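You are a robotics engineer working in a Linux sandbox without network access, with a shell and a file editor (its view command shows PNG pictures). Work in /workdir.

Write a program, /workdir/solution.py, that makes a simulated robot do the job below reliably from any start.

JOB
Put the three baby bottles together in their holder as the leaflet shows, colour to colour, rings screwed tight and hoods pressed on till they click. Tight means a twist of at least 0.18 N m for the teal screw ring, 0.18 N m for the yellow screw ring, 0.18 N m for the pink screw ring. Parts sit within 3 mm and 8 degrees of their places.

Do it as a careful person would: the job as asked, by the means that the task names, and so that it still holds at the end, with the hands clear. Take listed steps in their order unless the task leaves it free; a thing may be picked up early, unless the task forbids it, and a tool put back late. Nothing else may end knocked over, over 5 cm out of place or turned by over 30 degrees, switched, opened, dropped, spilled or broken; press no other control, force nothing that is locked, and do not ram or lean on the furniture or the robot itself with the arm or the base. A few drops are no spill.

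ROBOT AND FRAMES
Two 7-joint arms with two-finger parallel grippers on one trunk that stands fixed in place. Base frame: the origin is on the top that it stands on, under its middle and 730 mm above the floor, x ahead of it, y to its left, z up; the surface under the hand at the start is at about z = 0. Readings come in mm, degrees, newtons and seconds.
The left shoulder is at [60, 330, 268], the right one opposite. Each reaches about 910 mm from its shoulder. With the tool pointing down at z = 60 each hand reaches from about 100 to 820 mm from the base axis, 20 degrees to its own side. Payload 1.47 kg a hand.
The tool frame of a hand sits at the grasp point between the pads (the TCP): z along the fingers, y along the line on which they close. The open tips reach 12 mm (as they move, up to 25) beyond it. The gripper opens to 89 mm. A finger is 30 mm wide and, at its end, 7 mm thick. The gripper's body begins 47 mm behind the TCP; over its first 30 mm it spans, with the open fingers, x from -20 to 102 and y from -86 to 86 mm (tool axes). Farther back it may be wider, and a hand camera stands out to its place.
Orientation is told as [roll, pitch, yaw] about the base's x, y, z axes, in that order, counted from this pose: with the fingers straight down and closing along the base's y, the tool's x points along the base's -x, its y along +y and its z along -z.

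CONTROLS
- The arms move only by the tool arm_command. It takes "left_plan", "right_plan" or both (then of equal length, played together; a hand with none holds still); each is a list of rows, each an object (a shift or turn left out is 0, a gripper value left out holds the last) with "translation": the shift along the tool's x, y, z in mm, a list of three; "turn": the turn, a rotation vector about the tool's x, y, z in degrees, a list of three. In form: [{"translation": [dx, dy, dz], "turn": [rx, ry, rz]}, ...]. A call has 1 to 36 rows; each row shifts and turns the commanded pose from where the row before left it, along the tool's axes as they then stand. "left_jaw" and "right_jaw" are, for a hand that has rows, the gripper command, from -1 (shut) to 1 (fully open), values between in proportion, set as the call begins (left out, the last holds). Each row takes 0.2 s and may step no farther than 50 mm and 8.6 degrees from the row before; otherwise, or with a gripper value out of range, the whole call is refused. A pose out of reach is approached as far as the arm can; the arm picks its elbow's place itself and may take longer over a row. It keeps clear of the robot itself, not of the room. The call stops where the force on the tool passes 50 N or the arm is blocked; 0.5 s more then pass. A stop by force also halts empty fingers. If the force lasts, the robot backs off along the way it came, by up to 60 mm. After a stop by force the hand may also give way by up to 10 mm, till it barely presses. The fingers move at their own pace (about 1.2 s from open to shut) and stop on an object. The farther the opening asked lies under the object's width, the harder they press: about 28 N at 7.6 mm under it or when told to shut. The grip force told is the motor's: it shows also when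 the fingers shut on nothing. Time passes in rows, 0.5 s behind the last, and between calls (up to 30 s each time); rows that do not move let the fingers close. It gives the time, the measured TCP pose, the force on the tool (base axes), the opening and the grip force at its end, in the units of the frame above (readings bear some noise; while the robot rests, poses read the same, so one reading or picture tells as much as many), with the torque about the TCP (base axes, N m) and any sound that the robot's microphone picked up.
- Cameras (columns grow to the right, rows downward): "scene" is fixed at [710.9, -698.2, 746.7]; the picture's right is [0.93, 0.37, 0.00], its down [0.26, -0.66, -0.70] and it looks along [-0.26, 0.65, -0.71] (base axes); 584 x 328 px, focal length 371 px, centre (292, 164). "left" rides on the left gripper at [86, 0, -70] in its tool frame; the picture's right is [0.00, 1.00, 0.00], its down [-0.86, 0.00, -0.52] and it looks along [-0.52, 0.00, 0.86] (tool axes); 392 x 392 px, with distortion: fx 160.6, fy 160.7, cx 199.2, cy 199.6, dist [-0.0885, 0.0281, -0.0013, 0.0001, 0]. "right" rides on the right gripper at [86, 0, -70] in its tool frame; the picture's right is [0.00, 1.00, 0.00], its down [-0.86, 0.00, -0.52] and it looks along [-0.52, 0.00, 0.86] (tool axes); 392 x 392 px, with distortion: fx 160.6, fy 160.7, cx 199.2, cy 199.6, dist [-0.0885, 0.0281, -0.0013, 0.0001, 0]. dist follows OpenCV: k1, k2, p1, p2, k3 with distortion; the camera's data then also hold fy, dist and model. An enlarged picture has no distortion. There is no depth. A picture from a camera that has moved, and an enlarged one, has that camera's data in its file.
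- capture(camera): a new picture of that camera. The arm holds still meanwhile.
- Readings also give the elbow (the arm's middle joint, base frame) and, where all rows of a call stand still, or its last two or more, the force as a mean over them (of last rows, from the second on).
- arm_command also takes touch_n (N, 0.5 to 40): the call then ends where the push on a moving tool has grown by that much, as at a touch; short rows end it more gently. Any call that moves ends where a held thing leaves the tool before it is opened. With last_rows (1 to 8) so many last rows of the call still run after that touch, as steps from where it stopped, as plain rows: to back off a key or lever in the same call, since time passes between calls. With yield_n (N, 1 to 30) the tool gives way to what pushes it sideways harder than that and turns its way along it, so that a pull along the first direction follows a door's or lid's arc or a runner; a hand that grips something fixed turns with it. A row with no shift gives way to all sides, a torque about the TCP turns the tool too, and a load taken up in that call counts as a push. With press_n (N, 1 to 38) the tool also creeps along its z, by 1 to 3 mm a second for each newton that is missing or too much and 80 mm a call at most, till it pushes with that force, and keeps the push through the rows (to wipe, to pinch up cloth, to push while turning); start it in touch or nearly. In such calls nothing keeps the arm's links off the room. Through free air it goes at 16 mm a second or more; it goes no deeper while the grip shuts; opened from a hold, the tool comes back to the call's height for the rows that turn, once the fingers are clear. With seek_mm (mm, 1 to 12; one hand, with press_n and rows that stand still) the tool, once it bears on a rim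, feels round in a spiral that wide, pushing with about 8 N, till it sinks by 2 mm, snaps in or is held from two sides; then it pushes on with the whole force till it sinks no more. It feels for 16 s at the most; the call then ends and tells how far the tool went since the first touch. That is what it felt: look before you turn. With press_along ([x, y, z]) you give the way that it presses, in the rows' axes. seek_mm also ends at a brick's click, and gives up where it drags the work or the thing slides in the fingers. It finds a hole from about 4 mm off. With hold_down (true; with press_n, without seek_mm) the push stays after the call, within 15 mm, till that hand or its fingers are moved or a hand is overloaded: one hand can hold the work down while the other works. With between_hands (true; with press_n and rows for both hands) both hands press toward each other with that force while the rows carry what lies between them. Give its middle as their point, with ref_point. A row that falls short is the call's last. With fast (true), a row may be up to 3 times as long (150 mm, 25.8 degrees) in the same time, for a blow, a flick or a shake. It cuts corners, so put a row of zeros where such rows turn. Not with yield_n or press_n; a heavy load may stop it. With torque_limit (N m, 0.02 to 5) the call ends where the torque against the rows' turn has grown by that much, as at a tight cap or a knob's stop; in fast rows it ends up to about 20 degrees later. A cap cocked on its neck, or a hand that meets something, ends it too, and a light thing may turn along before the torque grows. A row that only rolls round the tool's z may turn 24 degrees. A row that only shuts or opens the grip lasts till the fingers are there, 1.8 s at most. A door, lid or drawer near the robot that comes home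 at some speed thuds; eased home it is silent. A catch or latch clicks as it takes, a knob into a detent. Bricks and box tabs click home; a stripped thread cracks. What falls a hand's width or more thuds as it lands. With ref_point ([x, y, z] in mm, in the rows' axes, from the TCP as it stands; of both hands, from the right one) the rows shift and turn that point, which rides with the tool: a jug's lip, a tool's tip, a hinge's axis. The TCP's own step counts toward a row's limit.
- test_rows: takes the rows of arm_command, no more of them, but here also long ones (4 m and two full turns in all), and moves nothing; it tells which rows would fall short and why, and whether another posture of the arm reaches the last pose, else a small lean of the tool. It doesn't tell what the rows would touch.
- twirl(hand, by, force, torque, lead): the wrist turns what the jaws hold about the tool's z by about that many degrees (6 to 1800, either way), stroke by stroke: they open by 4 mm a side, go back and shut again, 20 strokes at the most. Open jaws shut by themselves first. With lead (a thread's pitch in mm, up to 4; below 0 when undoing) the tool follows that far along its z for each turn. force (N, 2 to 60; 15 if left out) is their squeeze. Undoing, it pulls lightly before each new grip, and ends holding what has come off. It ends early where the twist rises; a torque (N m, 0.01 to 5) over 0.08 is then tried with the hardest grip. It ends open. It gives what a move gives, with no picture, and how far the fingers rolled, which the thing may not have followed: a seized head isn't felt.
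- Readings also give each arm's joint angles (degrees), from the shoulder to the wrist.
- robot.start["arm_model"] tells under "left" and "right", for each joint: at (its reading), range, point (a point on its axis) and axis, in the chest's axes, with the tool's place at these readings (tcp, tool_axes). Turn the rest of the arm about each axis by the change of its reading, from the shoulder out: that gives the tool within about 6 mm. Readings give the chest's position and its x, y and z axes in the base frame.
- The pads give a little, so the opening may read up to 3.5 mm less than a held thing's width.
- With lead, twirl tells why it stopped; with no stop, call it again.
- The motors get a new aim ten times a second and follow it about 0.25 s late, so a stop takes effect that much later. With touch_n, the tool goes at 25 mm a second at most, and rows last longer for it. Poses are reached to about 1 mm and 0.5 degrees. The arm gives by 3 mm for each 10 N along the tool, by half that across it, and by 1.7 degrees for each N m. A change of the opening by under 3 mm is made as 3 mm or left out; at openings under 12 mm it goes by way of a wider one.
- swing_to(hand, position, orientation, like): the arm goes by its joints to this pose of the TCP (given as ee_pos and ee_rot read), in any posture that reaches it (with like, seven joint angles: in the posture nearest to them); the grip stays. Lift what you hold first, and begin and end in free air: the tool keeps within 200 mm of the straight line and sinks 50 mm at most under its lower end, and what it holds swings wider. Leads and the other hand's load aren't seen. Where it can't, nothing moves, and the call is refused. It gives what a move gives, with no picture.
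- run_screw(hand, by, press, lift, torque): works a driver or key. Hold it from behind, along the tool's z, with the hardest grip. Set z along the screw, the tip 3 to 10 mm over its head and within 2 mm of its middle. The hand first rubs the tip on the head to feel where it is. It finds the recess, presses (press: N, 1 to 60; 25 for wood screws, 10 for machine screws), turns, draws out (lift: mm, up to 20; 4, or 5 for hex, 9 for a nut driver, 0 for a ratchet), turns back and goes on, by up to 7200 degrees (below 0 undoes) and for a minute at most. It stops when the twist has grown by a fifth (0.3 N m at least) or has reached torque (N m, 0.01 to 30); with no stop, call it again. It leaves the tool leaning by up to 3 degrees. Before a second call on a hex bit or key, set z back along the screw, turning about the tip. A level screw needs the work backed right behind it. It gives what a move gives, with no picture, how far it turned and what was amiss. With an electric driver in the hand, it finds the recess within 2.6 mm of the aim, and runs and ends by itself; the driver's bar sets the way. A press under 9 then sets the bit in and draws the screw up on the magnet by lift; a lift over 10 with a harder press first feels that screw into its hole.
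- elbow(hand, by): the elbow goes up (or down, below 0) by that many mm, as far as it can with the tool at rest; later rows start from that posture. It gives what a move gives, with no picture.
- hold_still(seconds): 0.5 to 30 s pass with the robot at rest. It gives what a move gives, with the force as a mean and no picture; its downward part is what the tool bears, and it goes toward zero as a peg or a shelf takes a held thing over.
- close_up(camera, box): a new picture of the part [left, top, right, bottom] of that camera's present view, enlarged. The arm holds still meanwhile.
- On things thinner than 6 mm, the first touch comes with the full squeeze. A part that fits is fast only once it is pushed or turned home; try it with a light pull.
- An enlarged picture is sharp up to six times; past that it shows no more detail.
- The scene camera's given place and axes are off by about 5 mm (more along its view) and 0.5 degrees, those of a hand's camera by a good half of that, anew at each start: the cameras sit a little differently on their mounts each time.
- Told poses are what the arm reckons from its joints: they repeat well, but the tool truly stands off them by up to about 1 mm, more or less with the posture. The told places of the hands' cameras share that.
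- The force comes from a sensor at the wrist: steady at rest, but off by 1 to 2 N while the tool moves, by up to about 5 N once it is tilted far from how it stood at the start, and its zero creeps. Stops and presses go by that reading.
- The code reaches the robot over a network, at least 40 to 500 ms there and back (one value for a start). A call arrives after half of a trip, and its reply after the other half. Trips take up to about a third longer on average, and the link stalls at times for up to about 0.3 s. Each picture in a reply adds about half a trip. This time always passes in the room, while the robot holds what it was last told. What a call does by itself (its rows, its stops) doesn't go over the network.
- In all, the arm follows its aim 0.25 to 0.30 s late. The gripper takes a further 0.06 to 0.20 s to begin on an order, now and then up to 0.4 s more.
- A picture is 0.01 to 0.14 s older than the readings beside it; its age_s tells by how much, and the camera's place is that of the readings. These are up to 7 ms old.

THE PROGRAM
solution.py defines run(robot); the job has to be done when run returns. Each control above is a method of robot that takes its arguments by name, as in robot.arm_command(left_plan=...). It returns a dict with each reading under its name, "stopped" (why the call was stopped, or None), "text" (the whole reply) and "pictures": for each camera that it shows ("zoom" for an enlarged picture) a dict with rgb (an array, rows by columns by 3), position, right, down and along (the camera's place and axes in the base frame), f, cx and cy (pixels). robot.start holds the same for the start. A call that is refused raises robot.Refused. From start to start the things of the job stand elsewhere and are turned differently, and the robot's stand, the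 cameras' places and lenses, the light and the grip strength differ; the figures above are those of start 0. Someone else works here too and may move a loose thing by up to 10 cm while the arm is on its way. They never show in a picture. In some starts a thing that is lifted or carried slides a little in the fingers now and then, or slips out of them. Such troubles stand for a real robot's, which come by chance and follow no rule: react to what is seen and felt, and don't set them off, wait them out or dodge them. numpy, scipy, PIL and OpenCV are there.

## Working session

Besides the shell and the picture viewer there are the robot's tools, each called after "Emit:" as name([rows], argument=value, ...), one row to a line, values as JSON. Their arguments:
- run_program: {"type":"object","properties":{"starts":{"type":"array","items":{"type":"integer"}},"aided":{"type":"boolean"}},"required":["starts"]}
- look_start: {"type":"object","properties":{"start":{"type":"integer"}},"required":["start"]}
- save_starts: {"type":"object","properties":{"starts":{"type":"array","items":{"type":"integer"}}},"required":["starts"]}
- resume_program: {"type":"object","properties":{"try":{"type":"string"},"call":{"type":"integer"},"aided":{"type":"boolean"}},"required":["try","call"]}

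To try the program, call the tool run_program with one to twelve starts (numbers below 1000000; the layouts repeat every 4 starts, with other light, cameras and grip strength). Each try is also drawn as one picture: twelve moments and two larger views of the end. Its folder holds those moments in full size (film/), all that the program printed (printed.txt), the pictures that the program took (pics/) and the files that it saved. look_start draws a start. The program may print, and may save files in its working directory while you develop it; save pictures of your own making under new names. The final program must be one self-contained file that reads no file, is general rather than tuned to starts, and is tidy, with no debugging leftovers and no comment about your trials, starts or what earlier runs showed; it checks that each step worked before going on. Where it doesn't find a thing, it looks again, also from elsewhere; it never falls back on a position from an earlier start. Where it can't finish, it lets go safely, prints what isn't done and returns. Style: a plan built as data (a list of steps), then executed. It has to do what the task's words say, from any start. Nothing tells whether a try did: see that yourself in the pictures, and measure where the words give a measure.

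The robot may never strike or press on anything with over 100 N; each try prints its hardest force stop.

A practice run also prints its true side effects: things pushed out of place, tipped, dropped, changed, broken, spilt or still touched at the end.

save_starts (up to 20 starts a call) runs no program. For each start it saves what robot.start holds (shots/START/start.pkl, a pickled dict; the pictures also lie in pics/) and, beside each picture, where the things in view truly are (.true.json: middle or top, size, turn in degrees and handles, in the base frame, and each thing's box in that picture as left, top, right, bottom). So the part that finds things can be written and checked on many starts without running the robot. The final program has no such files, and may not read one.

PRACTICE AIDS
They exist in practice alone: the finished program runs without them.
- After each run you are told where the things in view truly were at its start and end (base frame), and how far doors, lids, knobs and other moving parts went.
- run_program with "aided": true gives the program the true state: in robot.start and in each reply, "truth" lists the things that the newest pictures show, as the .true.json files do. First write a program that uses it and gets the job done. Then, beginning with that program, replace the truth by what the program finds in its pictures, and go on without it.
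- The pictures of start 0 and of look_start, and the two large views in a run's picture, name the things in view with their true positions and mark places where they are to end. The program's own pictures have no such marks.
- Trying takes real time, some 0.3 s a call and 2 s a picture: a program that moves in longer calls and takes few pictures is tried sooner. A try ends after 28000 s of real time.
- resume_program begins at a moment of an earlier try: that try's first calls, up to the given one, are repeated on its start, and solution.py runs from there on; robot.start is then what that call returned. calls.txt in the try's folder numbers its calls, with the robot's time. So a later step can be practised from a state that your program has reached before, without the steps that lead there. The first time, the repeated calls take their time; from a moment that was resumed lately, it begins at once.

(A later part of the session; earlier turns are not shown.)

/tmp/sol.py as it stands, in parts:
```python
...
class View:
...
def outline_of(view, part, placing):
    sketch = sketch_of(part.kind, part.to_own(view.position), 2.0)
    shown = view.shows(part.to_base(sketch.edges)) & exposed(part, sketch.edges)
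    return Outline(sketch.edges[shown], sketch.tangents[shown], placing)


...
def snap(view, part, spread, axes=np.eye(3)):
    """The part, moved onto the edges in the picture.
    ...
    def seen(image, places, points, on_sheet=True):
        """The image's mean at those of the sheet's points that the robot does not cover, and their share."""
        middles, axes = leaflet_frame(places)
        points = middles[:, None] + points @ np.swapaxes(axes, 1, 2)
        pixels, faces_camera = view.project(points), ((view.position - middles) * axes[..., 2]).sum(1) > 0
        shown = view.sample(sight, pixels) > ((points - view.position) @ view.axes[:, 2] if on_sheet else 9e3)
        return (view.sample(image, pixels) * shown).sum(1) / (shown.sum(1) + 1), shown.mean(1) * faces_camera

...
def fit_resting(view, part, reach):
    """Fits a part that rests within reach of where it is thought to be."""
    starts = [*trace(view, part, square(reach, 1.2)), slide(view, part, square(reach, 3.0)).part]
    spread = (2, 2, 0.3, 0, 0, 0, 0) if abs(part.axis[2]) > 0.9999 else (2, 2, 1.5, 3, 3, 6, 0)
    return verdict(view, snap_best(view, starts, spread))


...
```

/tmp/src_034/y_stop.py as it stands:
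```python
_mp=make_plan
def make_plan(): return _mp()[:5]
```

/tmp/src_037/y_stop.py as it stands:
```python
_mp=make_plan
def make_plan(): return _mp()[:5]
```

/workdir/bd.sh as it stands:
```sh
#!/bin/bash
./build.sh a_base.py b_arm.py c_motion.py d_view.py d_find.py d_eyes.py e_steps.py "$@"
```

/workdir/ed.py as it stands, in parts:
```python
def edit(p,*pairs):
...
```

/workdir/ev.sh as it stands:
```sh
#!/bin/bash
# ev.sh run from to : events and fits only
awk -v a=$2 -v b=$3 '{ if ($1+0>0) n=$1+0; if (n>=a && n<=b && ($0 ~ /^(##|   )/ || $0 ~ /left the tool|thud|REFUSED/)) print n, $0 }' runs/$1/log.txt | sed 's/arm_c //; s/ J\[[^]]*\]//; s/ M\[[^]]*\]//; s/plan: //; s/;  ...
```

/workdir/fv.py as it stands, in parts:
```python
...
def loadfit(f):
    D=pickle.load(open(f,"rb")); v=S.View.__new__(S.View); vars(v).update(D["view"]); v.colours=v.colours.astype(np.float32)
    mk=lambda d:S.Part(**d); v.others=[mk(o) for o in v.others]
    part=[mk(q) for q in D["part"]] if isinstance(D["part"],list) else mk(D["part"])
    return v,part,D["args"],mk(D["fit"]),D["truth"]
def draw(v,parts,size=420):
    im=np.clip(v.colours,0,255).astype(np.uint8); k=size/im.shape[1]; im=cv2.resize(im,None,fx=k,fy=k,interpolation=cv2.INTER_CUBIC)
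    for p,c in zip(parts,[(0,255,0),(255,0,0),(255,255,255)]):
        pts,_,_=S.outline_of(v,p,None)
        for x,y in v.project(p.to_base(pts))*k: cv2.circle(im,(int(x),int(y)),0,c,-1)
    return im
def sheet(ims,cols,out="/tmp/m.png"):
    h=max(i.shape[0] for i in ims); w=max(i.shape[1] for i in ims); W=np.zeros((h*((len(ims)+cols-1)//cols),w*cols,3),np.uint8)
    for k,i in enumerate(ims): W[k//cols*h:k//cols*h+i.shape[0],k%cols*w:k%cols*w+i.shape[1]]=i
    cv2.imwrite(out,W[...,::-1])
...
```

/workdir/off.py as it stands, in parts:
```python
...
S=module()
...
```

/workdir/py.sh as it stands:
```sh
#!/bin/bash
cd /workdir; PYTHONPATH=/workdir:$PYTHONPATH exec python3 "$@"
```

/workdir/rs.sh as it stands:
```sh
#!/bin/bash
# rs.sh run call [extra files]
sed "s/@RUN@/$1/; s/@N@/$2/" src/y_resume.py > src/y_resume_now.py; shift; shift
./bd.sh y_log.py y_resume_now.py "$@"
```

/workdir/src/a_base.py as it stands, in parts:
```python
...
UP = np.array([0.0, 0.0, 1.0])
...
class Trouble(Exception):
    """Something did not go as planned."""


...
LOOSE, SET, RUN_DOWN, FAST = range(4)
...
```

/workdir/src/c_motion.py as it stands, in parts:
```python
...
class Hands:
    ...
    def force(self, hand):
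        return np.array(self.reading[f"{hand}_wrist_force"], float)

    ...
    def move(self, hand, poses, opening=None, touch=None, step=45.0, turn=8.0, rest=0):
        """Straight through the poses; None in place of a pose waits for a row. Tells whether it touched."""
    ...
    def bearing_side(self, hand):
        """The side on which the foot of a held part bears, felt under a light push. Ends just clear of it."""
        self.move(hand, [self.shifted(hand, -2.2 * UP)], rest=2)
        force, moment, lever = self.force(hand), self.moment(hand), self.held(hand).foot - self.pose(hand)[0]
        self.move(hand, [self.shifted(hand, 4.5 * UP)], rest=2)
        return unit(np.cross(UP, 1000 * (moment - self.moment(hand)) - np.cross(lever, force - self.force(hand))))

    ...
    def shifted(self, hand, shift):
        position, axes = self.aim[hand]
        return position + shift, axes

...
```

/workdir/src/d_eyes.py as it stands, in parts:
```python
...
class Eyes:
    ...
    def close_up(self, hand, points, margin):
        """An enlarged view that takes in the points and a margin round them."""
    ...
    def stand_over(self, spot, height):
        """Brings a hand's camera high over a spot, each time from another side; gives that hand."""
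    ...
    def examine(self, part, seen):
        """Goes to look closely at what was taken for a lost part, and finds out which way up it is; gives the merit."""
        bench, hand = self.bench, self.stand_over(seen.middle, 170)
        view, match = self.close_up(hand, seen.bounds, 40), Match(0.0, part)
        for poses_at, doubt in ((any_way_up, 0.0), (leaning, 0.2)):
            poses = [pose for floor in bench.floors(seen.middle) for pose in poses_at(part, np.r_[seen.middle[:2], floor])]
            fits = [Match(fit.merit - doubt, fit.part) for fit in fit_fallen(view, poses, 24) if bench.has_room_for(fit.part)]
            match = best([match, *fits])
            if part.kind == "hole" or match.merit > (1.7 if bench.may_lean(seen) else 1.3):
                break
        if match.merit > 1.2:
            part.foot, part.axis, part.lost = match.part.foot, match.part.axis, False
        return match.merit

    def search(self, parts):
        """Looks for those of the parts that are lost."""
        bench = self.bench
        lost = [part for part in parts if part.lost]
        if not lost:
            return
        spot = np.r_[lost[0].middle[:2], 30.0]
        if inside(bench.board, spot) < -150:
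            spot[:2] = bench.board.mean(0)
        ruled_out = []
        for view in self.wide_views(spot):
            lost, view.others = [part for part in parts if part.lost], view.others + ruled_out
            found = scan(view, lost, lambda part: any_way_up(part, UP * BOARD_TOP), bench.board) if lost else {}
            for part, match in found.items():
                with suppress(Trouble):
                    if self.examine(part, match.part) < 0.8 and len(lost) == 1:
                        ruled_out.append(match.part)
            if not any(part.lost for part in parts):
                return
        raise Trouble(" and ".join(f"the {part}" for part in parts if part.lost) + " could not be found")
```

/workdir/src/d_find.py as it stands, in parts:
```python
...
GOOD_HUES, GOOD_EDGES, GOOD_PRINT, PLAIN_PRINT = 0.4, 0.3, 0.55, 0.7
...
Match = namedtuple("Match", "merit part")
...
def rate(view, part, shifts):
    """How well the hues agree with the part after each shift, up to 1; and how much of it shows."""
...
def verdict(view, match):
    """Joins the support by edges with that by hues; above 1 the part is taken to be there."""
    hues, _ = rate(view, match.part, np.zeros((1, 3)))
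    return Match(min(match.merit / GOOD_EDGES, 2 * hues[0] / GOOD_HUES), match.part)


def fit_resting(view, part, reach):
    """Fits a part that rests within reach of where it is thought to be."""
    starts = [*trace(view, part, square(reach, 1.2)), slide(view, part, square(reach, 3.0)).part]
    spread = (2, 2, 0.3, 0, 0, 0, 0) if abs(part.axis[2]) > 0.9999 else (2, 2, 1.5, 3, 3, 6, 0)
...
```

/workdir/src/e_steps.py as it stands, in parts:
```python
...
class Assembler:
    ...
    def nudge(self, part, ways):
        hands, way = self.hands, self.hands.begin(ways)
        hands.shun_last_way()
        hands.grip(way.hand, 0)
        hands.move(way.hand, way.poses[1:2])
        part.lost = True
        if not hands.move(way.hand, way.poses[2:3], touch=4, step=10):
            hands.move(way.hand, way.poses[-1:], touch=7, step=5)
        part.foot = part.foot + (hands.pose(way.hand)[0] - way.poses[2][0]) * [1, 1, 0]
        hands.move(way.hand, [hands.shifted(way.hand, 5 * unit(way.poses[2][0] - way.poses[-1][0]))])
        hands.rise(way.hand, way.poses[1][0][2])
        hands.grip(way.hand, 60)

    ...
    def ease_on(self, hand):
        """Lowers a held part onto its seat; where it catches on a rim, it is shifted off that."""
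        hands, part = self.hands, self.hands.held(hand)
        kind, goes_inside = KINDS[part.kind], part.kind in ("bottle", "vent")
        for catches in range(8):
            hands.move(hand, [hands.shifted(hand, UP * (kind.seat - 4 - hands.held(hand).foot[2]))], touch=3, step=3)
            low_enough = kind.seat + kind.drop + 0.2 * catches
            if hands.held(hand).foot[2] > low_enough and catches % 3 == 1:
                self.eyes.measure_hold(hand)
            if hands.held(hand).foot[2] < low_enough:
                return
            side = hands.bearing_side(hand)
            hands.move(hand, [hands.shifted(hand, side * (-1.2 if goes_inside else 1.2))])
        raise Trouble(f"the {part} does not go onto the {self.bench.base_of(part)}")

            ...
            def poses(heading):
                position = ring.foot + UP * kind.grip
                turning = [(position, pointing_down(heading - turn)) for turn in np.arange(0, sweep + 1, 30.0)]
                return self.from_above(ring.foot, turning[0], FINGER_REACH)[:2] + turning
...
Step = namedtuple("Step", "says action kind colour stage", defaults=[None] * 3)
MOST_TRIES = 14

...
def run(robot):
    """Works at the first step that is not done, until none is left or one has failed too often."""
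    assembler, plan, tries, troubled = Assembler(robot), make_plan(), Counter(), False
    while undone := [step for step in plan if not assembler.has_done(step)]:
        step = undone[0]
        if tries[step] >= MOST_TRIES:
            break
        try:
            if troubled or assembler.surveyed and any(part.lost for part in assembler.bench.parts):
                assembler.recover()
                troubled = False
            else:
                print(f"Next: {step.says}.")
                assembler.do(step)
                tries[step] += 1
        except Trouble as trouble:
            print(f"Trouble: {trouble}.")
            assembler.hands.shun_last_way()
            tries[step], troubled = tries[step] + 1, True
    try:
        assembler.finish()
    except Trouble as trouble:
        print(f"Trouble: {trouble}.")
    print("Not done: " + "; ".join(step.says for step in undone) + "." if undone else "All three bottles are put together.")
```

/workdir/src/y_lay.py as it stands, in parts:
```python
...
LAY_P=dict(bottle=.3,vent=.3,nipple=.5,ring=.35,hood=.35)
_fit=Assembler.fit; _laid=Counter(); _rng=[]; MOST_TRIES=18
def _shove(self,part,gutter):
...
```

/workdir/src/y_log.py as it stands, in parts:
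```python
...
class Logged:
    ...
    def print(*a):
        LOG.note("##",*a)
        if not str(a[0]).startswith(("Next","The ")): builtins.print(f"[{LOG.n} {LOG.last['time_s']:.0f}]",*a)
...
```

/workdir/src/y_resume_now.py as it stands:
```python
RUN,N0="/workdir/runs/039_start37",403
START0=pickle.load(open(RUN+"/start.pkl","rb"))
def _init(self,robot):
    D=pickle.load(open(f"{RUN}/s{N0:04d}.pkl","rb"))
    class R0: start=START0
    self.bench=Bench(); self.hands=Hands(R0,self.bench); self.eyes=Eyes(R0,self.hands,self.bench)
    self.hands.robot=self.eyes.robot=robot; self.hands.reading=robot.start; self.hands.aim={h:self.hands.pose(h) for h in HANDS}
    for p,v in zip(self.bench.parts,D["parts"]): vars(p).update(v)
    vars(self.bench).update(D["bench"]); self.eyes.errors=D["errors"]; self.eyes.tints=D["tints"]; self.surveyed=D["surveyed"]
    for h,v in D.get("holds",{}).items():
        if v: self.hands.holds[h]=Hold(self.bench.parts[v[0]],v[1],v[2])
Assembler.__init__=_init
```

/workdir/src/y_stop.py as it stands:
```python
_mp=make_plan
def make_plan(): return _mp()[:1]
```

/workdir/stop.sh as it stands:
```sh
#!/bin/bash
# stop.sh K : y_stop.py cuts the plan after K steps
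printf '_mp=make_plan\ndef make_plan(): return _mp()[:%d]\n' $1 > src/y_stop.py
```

```bash
cd /workdir; cat > /tmp/e.py <<'E'
from ed import *
edit("d_find.py",
('''    """Joins the support by edges with that by hues; above 1 the part is taken to be there."""
    hues, _ = rate(view, match.part, np.zeros((1, 3)))
    return Match(min(match.merit / GOOD_EDGES, 2 * hues[0] / GOOD_HUES), match.part)
''','''    """Joins the support by edges with that by hues; above 1 the part is taken to be there.

    Very plain edges will do alone where no part of another colour could be mistaken for this one.
    """
    part, by_edges = match.part, match.merit / GOOD_EDGES
    merit = min(by_edges, 2 * rate(view, part, np.zeros((1, 3)))[0][0] / GOOD_HUES)
    return Match(max(merit, by_edges - 0.7) if part.kind == "nipple" or part.stage > LOOSE else merit, part)
'''))
edit("c_motion.py",
('''        """The side on which the foot of a held part bears, felt under a light push. Ends just clear of it."""
        self.move(hand, [self.shifted(hand, -2.2 * UP)], rest=2)
        force,''','''        """The side on which the foot of a held part bears, felt as it is lifted just clear."""
        force,'''))
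edit("e_steps.py",
('''        for catches in range(8):
''','''        hanging = hands.force(hand)[2]
        for catches in range(10):
'''),
('''            side = hands.bearing_side(hand)
            hands.move(hand, [hands.shifted(hand, side * (-1.2 if goes_inside else 1.2))])
''','''            hands.move(hand, [hands.shifted(hand, -2.2 * UP)], rest=2)
            if hands.force(hand)[2] - hanging > 1.2:
                side = hands.bearing_side(hand)
                hands.move(hand, [hands.shifted(hand, side * (-1.2 if goes_inside else 1.2))])
'''),
("way.poses[-1:], touch=7, step=5)","way.poses[-1:], touch=12, step=5)"),
("MOST_TRIES = 14","MOST_TRIES = 20"),
("tries[step], troubled = tries[step] + 1, True","tries[step], troubled = tries[step] + trouble.tries, True"))
edit("a_base.py",
('''    """Something did not go as planned."""
''','''    """Something did not go as planned; it counts as so many tries at the step."""
    tries = 1


class NotFound(Trouble):
    """A part has been looked for everywhere."""
    tries = 5
'''))
edit("d_eyes.py",
('''        raise Trouble(" and ".join(''','''        raise NotFound(" and ".join('''))
E
./py.sh /tmp/e.py; sed -i 's/; MOST_TRIES=18/; MOST_TRIES=24/' src/y_lay.py; cat src/y_resume.py; ls runs/042_start56/s0*.pkl | tr '\n' ' '; ls runs/042_start54/s0*.pkl | tail -12 | tr '\n' ' '
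```

```text
RUN,N0="/workdir/runs/@RUN@",@N@
START0=pickle.load(open(RUN+"/start.pkl","rb"))
def _init(self,robot):
    D=pickle.load(open(f"{RUN}/s{N0:04d}.pkl","rb"))
    class R0: start=START0
    self.bench=Bench(); self.hands=Hands(R0,self.bench); self.eyes=Eyes(R0,self.hands,self.bench)
    self.hands.robot=self.eyes.robot=robot; self.hands.reading=robot.start; self.hands.aim={h:self.hands.pose(h) for h in HANDS}
    for p,v in zip(self.bench.parts,D["parts"]): vars(p).update(v)
    vars(self.bench).update(D["bench"]); self.eyes.errors=D["errors"]; self.eyes.tints=D["tints"]; self.surveyed=D["surveyed"]
    for h,v in D.get("holds",{}).items():
        if v: self.hands.holds[h]=Hold(self.bench.parts[v[0]],v[1],v[2])
Assembler.__init__=_init
runs/042_start56/s0000.pkl runs/042_start56/s0024.pkl runs/042_start56/s0044.pkl runs/042_start56/s0067.pkl runs/042_start56/s0100.pkl runs/042_start56/s0122.pkl runs/042_start56/s0135.pkl runs/042_start56/s0151.pkl runs/042_start56/s0168.pkl runs/042_start56/s0186.pkl runs/042_start56/s0218.pkl runs/042_start56/s0238.pkl runs/042_start56/s0258.pkl runs/042_start56/s0281.pkl runs/042_start56/s0323.pkl runs/042_start56/s0341.pkl runs/042_start56/s0359.pkl runs/042_start56/s0377.pkl runs/042_start56/s0394.pkl runs/042_start56/s0412.pkl runs/042_start56/s0428.pkl runs/042_start56/s0443.pkl runs/042_start56/s0458.pkl runs/042_start56/s0475.pkl runs/042_start56/s0491.pkl runs/042_start56/s0505.pkl runs/042_start56/s0513.pkl runs/042_start56/s0532.pkl runs/042_start56/s0547.pkl runs/042_start56/s0553.pkl runs/042_start56/s0570.pkl runs/042_start54/s0741.pkl runs/042_start54/s0785.pkl runs/042_start54/s0796.pkl runs/042_start54/s0820.pkl runs/042_start54/s0837.pkl runs/042_start54/s0861.pkl runs/042_start54/s0875.pkl runs/042_start54/s0908.pkl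 runs/042_start54/s0936.pkl runs/042_start54/s0956.pkl runs/042_start54/s0970.pkl runs/042_start54/s0989.pkl 
```

```bash
cd /workdir; ./stop.sh 8; ./rs.sh 042_start56 323 y_stop.py; python3 -c "import solution"
```

```text
(no output)
```

Emit:
resume_program(try="runs/042_start56", call=323, aided=true)

```text
start 56: the program ran to its end; ended at 1066 s after 253 calls; force stops 0; side effects: none; picture: runs/044_start56/film.png
truly, at the start (base frame, mm): bottle holder middle [439.0, -38.0, 26.0], turned 90.0 degrees; teal vented bottle middle [382.0, -337.0, 57.0], turned 90.0 degrees; vent tube middle [492.0, -253.0, 43.0], turned 90.0 degrees; bottle nipple middle [365.0, 178.0, 29.0], turned 90.0 degrees; yellow vented bottle middle [381.0, -422.0, 57.0], turned 90.0 degrees; vent tube middle [492.0, -338.0, 43.0], turned 90.0 degrees; bottle nipple middle [366.0, 263.0, 29.0], turned 90.0 degrees; pink vented bottle middle [382.0, -252.0, 57.0], turned 90.0 degrees; vent tube middle [491.0, -423.0, 43.0], turned 90.0 degrees; bottle nipple middle [366.0, 348.0, 29.0], turned 90.0 degrees; teal screw ring middle [451.0, 347.0, 20.0], turned 0.0 degrees; teal bottle hood middle [540.0, 176.0, 33.0], turned 0.0 degrees; yellow screw ring middle [450.0, 177.0, 20.0], turned 0.0 degrees; yellow bottle hood middle [541.0, 261.0, 33.0], turned 0.0 degrees; pink screw ring middle [451.0, 262.0, 20.0], turned 0.0 degrees; pink bottle hood middle [541.0, 346.0, 33.0], turned 0.0 degrees
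truly, at the end (base frame, mm): bottle holder middle [439.0, -38.0, 26.0], turned 90.0 degrees; teal vented bottle middle [438.0, -125.0, 63.0], turned 104.0 degrees; vent tube middle [438.0, -125.0, 85.0], turned 38.0 degrees; bottle nipple middle [438.0, -125.0, 135.0], turned 134.0 degrees; yellow vented bottle middle [438.0, -39.0, 63.0], turned 74.0 degrees; vent tube middle [439.0, -39.0, 85.0], turned 164.0 degrees; bottle nipple middle [366.0, 263.0, 29.0], turned 90.0 degrees; pink vented bottle middle [440.0, 49.0, 63.0], turned -16.0 degrees; vent tube middle [441.0, 49.0, 85.0], turned 164.0 degrees; bottle nipple middle [366.0, 348.0, 29.0], turned 90.0 degrees; teal screw ring middle [451.0, 347.0, 20.0], turned 0.0 degrees; teal bottle hood middle [540.0, 176.0, 33.0], turned 0.0 degrees; yellow screw ring middle [450.0, 177.0, 20.0], turned 0.0 degrees; yellow bottle hood middle [541.0, 261.0, 33.0], turned 0.0 degrees; pink screw ring middle [451.0, 262.0, 20.0], turned 0.0 degrees; pink bottle hood middle [541.0, 346.0, 33.0], turned 0.0 degrees
[394 703] Trouble: the nipple for the teal bottle is not where it was.
[449 816] Trouble: the nipple for the teal bottle is not where it was.
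[474 876] Trouble: the nipple for the teal bottle is not where it was.
[576 1066] All three bottles are put together.
[576 1066] real: 597 s, cpu 117 s
```

```bash
cd /workdir; ./ev.sh 044_start56 0 9999 150 | grep -v -E "scan for|Next" | sed 's/ for the teal bottle//; s/ yaw .*//' | head -60
```

```text
 ## nudge nipple from [287.0, -109.0, 12.0] by [9.0, -217.0, 0.0]
340 fallen nipple teal m 2.40 at [279.3, -129.9, 20.3] tilt 114 az 50 err [0.7, -0.2, 0.4] true tilt 114
340 ## nudge nipple from [291.0, -116.0, 12.0] by [9.0, -207.0, 0.0]
358 fallen nipple teal m 2.15 at [283.2, -149.3, 20.1] tilt 114 az 56 err [-1.7, 1.4, 0.3] true tilt 114
358 ## nudge nipple from [293.0, -135.0, 12.0] by [8.0, -187.0, 0.0]
376 fallen nipple teal m 2.77 at [287.2, -203.9, 19.5] tilt 114 az 63 err [0.2, 0.1, 0.6] true tilt 114
376 ## nudge nipple from [295.0, -188.0, 12.0] by [-2.0, -137.0, 0.0]
392 fallen nipple teal m 1.49 at [648.7, -197.9, 26.6] tilt 106 az -0 err [375.4, -0.0, 9.1] true tilt 114
392 fallen nipple teal m 1.65 at [649.3, -167.7, 28.7] tilt 106 az -0 err [376.1, 30.2, 11.3] true tilt 114
394 resting nipple teal m 0.53 at [647.1, -212.0, 25.6] tilt 104 az 1 err [374.0, -13.7, 9.0] true tilt 114
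394 ## Trouble: the nipple is not where it was.
404 fallen nipple teal m 2.18 at [281.7, -212.2, 20.5] tilt 114 az 61 err [-1.5, 1.4, 0.7] true tilt 114
404 ## nudge nipple from [290.0, -197.0, 13.0] by [-1.0, -127.0, 0.0]
419 fallen nipple teal m 2.73 at [279.7, -239.3, 20.0] tilt 115 az 55 err [-0.2, -0.7, -0.1] true tilt 114
419 ## nudge nipple from [290.0, -225.0, 12.0] by [-9.0, -107.0, 0.0]
433 fallen nipple teal m 2.46 at [272.4, -264.7, 20.3] tilt 114 az 48 err [-0.8, 1.7, 1.5] true tilt 114
433 ## nudge nipple from [284.0, -251.0, 12.0] by [-11.0, -56.0, 0.0]
447 fallen nipple teal m 1.35 at [337.7, -498.7, 25.9] tilt 107 az -90 err [56.7, -249.3, 9.3] true tilt 114
447 fallen nipple teal m 1.79 at [311.5, -463.1, 28.1] tilt 86 az 179 err [11.0, -195.0, 18.4] true tilt 114
449 resting nipple teal m 0.47 at [311.4, -459.0, 27.4] tilt 84 az -178 err [11.0, -191.8, 18.3] true tilt 114
449 ## Trouble: the nipple is not where it was.
454 fallen nipple teal m 0.69 at [416.9, -694.1, 18.8] tilt 112 az -124 err [125.8, -441.1, 0.4] true tilt 114
454 fallen nipple teal m 0.73 at [417.0, -695.0, 20.2] tilt 108 az -124 err [125.5, -442.4, 3.3] true tilt 114
457 fallen nipple teal m 2.38 at [265.7, -277.5, 20.0] tilt 114 az 38 err [-1.2, 1.5, 1.2] true tilt 114
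457 ## nudge nipple from [280.0, -266.0, 12.0] by [-8.0, -66.0, 0.0]
472 fallen nipple teal m 1.36 at [353.9, -499.7, 26.7] tilt 109 az -90 err [66.9, -245.1, 8.3] true tilt 114
472 fallen nipple teal m 1.43 at [359.1, -500.5, 29.3] tilt 109 az -90 err [72.2, -246.0, 11.0] true tilt 114
474 resting nipple teal m 0.35 at [365.0, -498.9, 26.6] tilt 109 az -87 err [78.8, -244.4, 8.3] true tilt 114
474 ## Trouble: the nipple is not where it was.
479 fallen nipple teal m 2.18 at [273.0, -284.3, 20.5] tilt 114 az 43 err [-1.0, 0.9, 0.6] true tilt 114
479 ## nudge nipple from [286.0, -272.0, 13.0] by [-1.0, -57.0, 0.0]
493 fallen nipple teal m 2.78 at [271.2, -297.2, 19.8] tilt 114 az 34 err [2.0, -0.3, 0.9] true tilt 114
493 ## nudge nipple from [286.0, -287.0, 12.0] by [-12.0, -24.0, 0.0]
507 fallen nipple teal m 2.41 at [267.9, -296.4, 20.0] tilt 114 az 34 err [-1.3, 0.7, 1.2] true tilt 114
507 ## nudge nipple from [283.0, -286.0, 12.0] by [-12.0, -24.0, 0.0]
522 fallen nipple teal m 2.17 at [267.2, -296.6, 19.9] tilt 113 az 34 err [-1.9, 0.4, 1.2] true tilt 114
522 ## nudge nipple from [282.0, -287.0, 12.0] by [-9.0, -46.0, 0.0]
537 fallen nipple teal m 2.09 at [261.0, -308.6, 19.8] tilt 113 az 25 err [-1.8, 1.0, 1.1] true tilt 114
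539 resting nipple teal m 2.34 at [261.9, -308.7, 19.8] tilt 114 az 25 err [-1.0, 0.9, 1.0] true tilt 114
544 held nipple teal m 2.30 at [260.9, -308.2, 71.9] tilt 113 az 25 err [-0.9, 0.4, 0.1] true tilt 113
554 fallen nipple teal m 1.97 at [567.5, 52.9, 9.1] tilt 0 az -63 err [-1.5, 0.9, -0.4] true tilt 0
556 resting nipple teal m 2.14 at [567.6, 53.0, 9.2] tilt 0 az -66 err [-1.4, 1.0, -0.3] true tilt 0
559 resting nipple teal m 2.77 at [568.0, 52.1, 9.2] tilt 0 az -82 err [-1.0, 0.1, -0.3] true tilt 0
563 held nipple teal m 2.52 at [567.4, 51.7, 145.7] tilt 0 az 151 err [-0.7, -0.2, -0.8] true tilt 0
565 resting vent teal m 2.20 at [436.7, -124.4, 50.3] tilt 0 az -37 err [-1.3, 0.6, -1.2] true tilt 0
567 held nipple teal m 2.48 at [436.6, -124.8, 139.7] tilt 1 az 144 err [-1.6, 0.4, -0.8] true tilt 0
573 seated nipple teal m 2.33 at [436.8, -124.2, 115.3] tilt 0 az 164 err [-1.2, 0.8, -0.2] true tilt 0
576 ## All three bottles are put together.
576 ## real: 597 s, cpu 117 s
```

```bash
cd /workdir; ls runs/044_start56/f*; cat > /tmp/v2.py <<'E'
from fv import *
ims=[]
for f in sorted(glob.glob("runs/044_start56/f*fit_fallen*.pkl")):
    v,part,args,fit,truth=loadfit(f)
    e=S.snap(v,fit,(.3,.3,.1,0,0,0,0)).merit/S.GOOD_EDGES; h,sh=S.rate(v,fit,np.zeros((1,3)))
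    print(f[-28:],round(e,2),round(float(2*h[0]/S.GOOD_HUES),2),round(sh,2),fit.foot.round(),len(S.outline_of(v,fit,None).points))
    if fit.foot[0]>305 and fit.foot[1]<-100: ims.append(draw(v,[fit],340))
sheet(ims,4)
E
./py.sh /tmp/v2.py
```

```text
runs/044_start56/f0340_fit_fallen_nipple.pkl
runs/044_start56/f0358_fit_fallen_nipple.pkl
runs/044_start56/f0376_fit_fallen_nipple.pkl
runs/044_start56/f0392_fit_fallen_nipple.pkl
runs/044_start56/f0394_fit_resting_nipple.pkl
runs/044_start56/f0404_fit_fallen_nipple.pkl
runs/044_start56/f0419_fit_fallen_nipple.pkl
runs/044_start56/f0433_fit_fallen_nipple.pkl
runs/044_start56/f0447_fit_fallen_nipple.pkl
runs/044_start56/f0449_fit_resting_nipple.pkl
runs/044_start56/f0454_fit_fallen_nipple.pkl
runs/044_start56/f0457_fit_fallen_nipple.pkl
runs/044_start56/f0472_fit_fallen_nipple.pkl
runs/044_start56/f0474_fit_resting_nipple.pkl
runs/044_start56/f0479_fit_fallen_nipple.pkl
runs/044_start56/f0493_fit_fallen_nipple.pkl
runs/044_start56/f0507_fit_fallen_nipple.pkl
runs/044_start56/f0522_fit_fallen_nipple.pkl
runs/044_start56/f0537_fit_fallen_nipple.pkl
runs/044_start56/f0554_fit_fallen_nipple.pkl
runs/044_start56/film.png

runs/044_start56/film:
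00_0s.png
01_42s.png
02_79s.png
03_117s.png
04_176s.png
05_265s.png
06_333s.png
07_458s.png
08_628s.png
09_782s.png
10_923s.png
11_1066s.png
/f0340_fit_fallen_nipple.pkl 2.31 4.53 1.0 [ 279. -130.   20.] 148
/f0358_fit_fallen_nipple.pkl 2.06 4.46 1.0 [ 283. -149.   20.] 144
/f0376_fit_fallen_nipple.pkl 2.69 4.85 1.0 [ 287. -204.   19.] 144
/f0392_fit_fallen_nipple.pkl 1.64 2.67 1.0 [ 649. -168.   29.] 156
/f0404_fit_fallen_nipple.pkl 2.09 4.52 1.0 [ 282. -212.   21.] 146
/f0419_fit_fallen_nipple.pkl 2.64 4.7 1.0 [ 280. -239.   20.] 144
/f0433_fit_fallen_nipple.pkl 2.37 4.52 1.0 [ 272. -265.   20.] 148
/f0447_fit_fallen_nipple.pkl 1.79 2.67 1.0 [ 311. -463.   28.] 156
/f0454_fit_fallen_nipple.pkl 0.61 0.88 1.0 [ 417. -695.   20.] 100
/f0457_fit_fallen_nipple.pkl 2.3 4.38 1.0 [ 266. -277.   20.] 148
/f0472_fit_fallen_nipple.pkl 1.42 2.5 1.0 [ 359. -501.   29.] 144
/f0479_fit_fallen_nipple.pkl 2.1 3.68 1.0 [ 273. -284.   20.] 144
/f0493_fit_fallen_nipple.pkl 2.7 3.6 1.0 [ 271. -297.   20.] 148
/f0507_fit_fallen_nipple.pkl 2.33 3.87 1.0 [ 268. -296.   20.] 148
/f0522_fit_fallen_nipple.pkl 2.1 3.43 1.0 [ 267. -297.   20.] 152
/f0537_fit_fallen_nipple.pkl 2.01 2.9 1.0 [ 261. -309.   20.] 148
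/f0554_fit_fallen_nipple.pkl 1.88 4.67 1.0 [567.  53.   9.] 133
```

View /tmp/m.png

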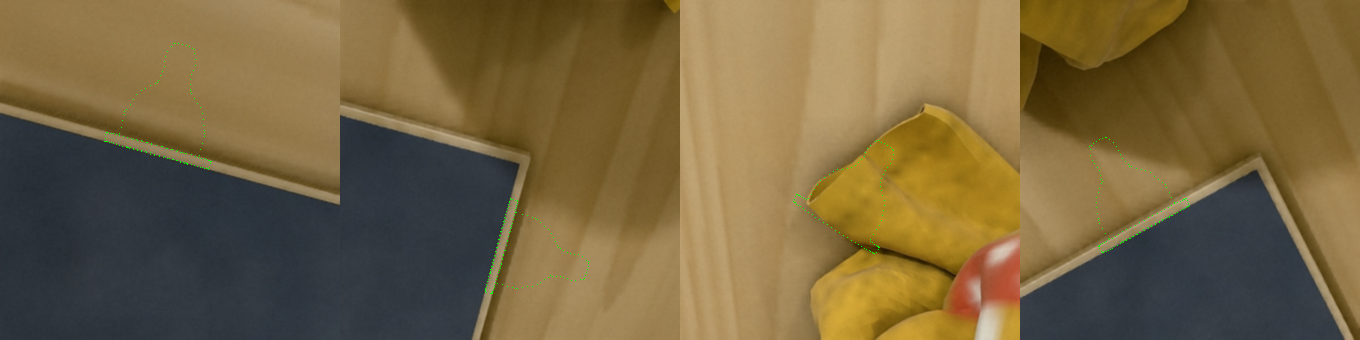

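```bash
cd /workdir; cat > /tmp/e.py <<'E'
from ed import *
edit("d_eyes.py",
('''        if match.merit > 1.2:
            part.foot, part.axis, part.lost = match.part.foot, match.part.axis, False
        return match.merit
''','''        found = match.merit > 1.2
        if found and match.merit < 1.9:
            match = fit_resting(self.close_up(self.stand_over(seen.middle, 170), match.part.bounds, 25), match.part, 12)
            found = match.merit > 1
        if found:
            part.foot, part.axis, part.lost = match.part.foot, match.part.axis, False
        return match.merit
'''),
('''        """Goes to look closely at what was taken for a lost part, and finds out which way up it is; gives the merit."""
''','''        """Goes to look closely at what was taken for a lost part, and finds out which way up it is; gives the merit.

        What is not plain has to be borne out from another side.
        """
'''))
E
./py.sh /tmp/e.py; ./bd.sh y_log.py; python3 -c "import solution"; timeout 300 ./py.sh mc.py 107 4 2>&1 | tail -3
```

```text
[(('bottle', True, 1), 1), (('bottle', True, 2), 1), (('ring', True, 1), 1), (('vent', True, 2), 1)]
```

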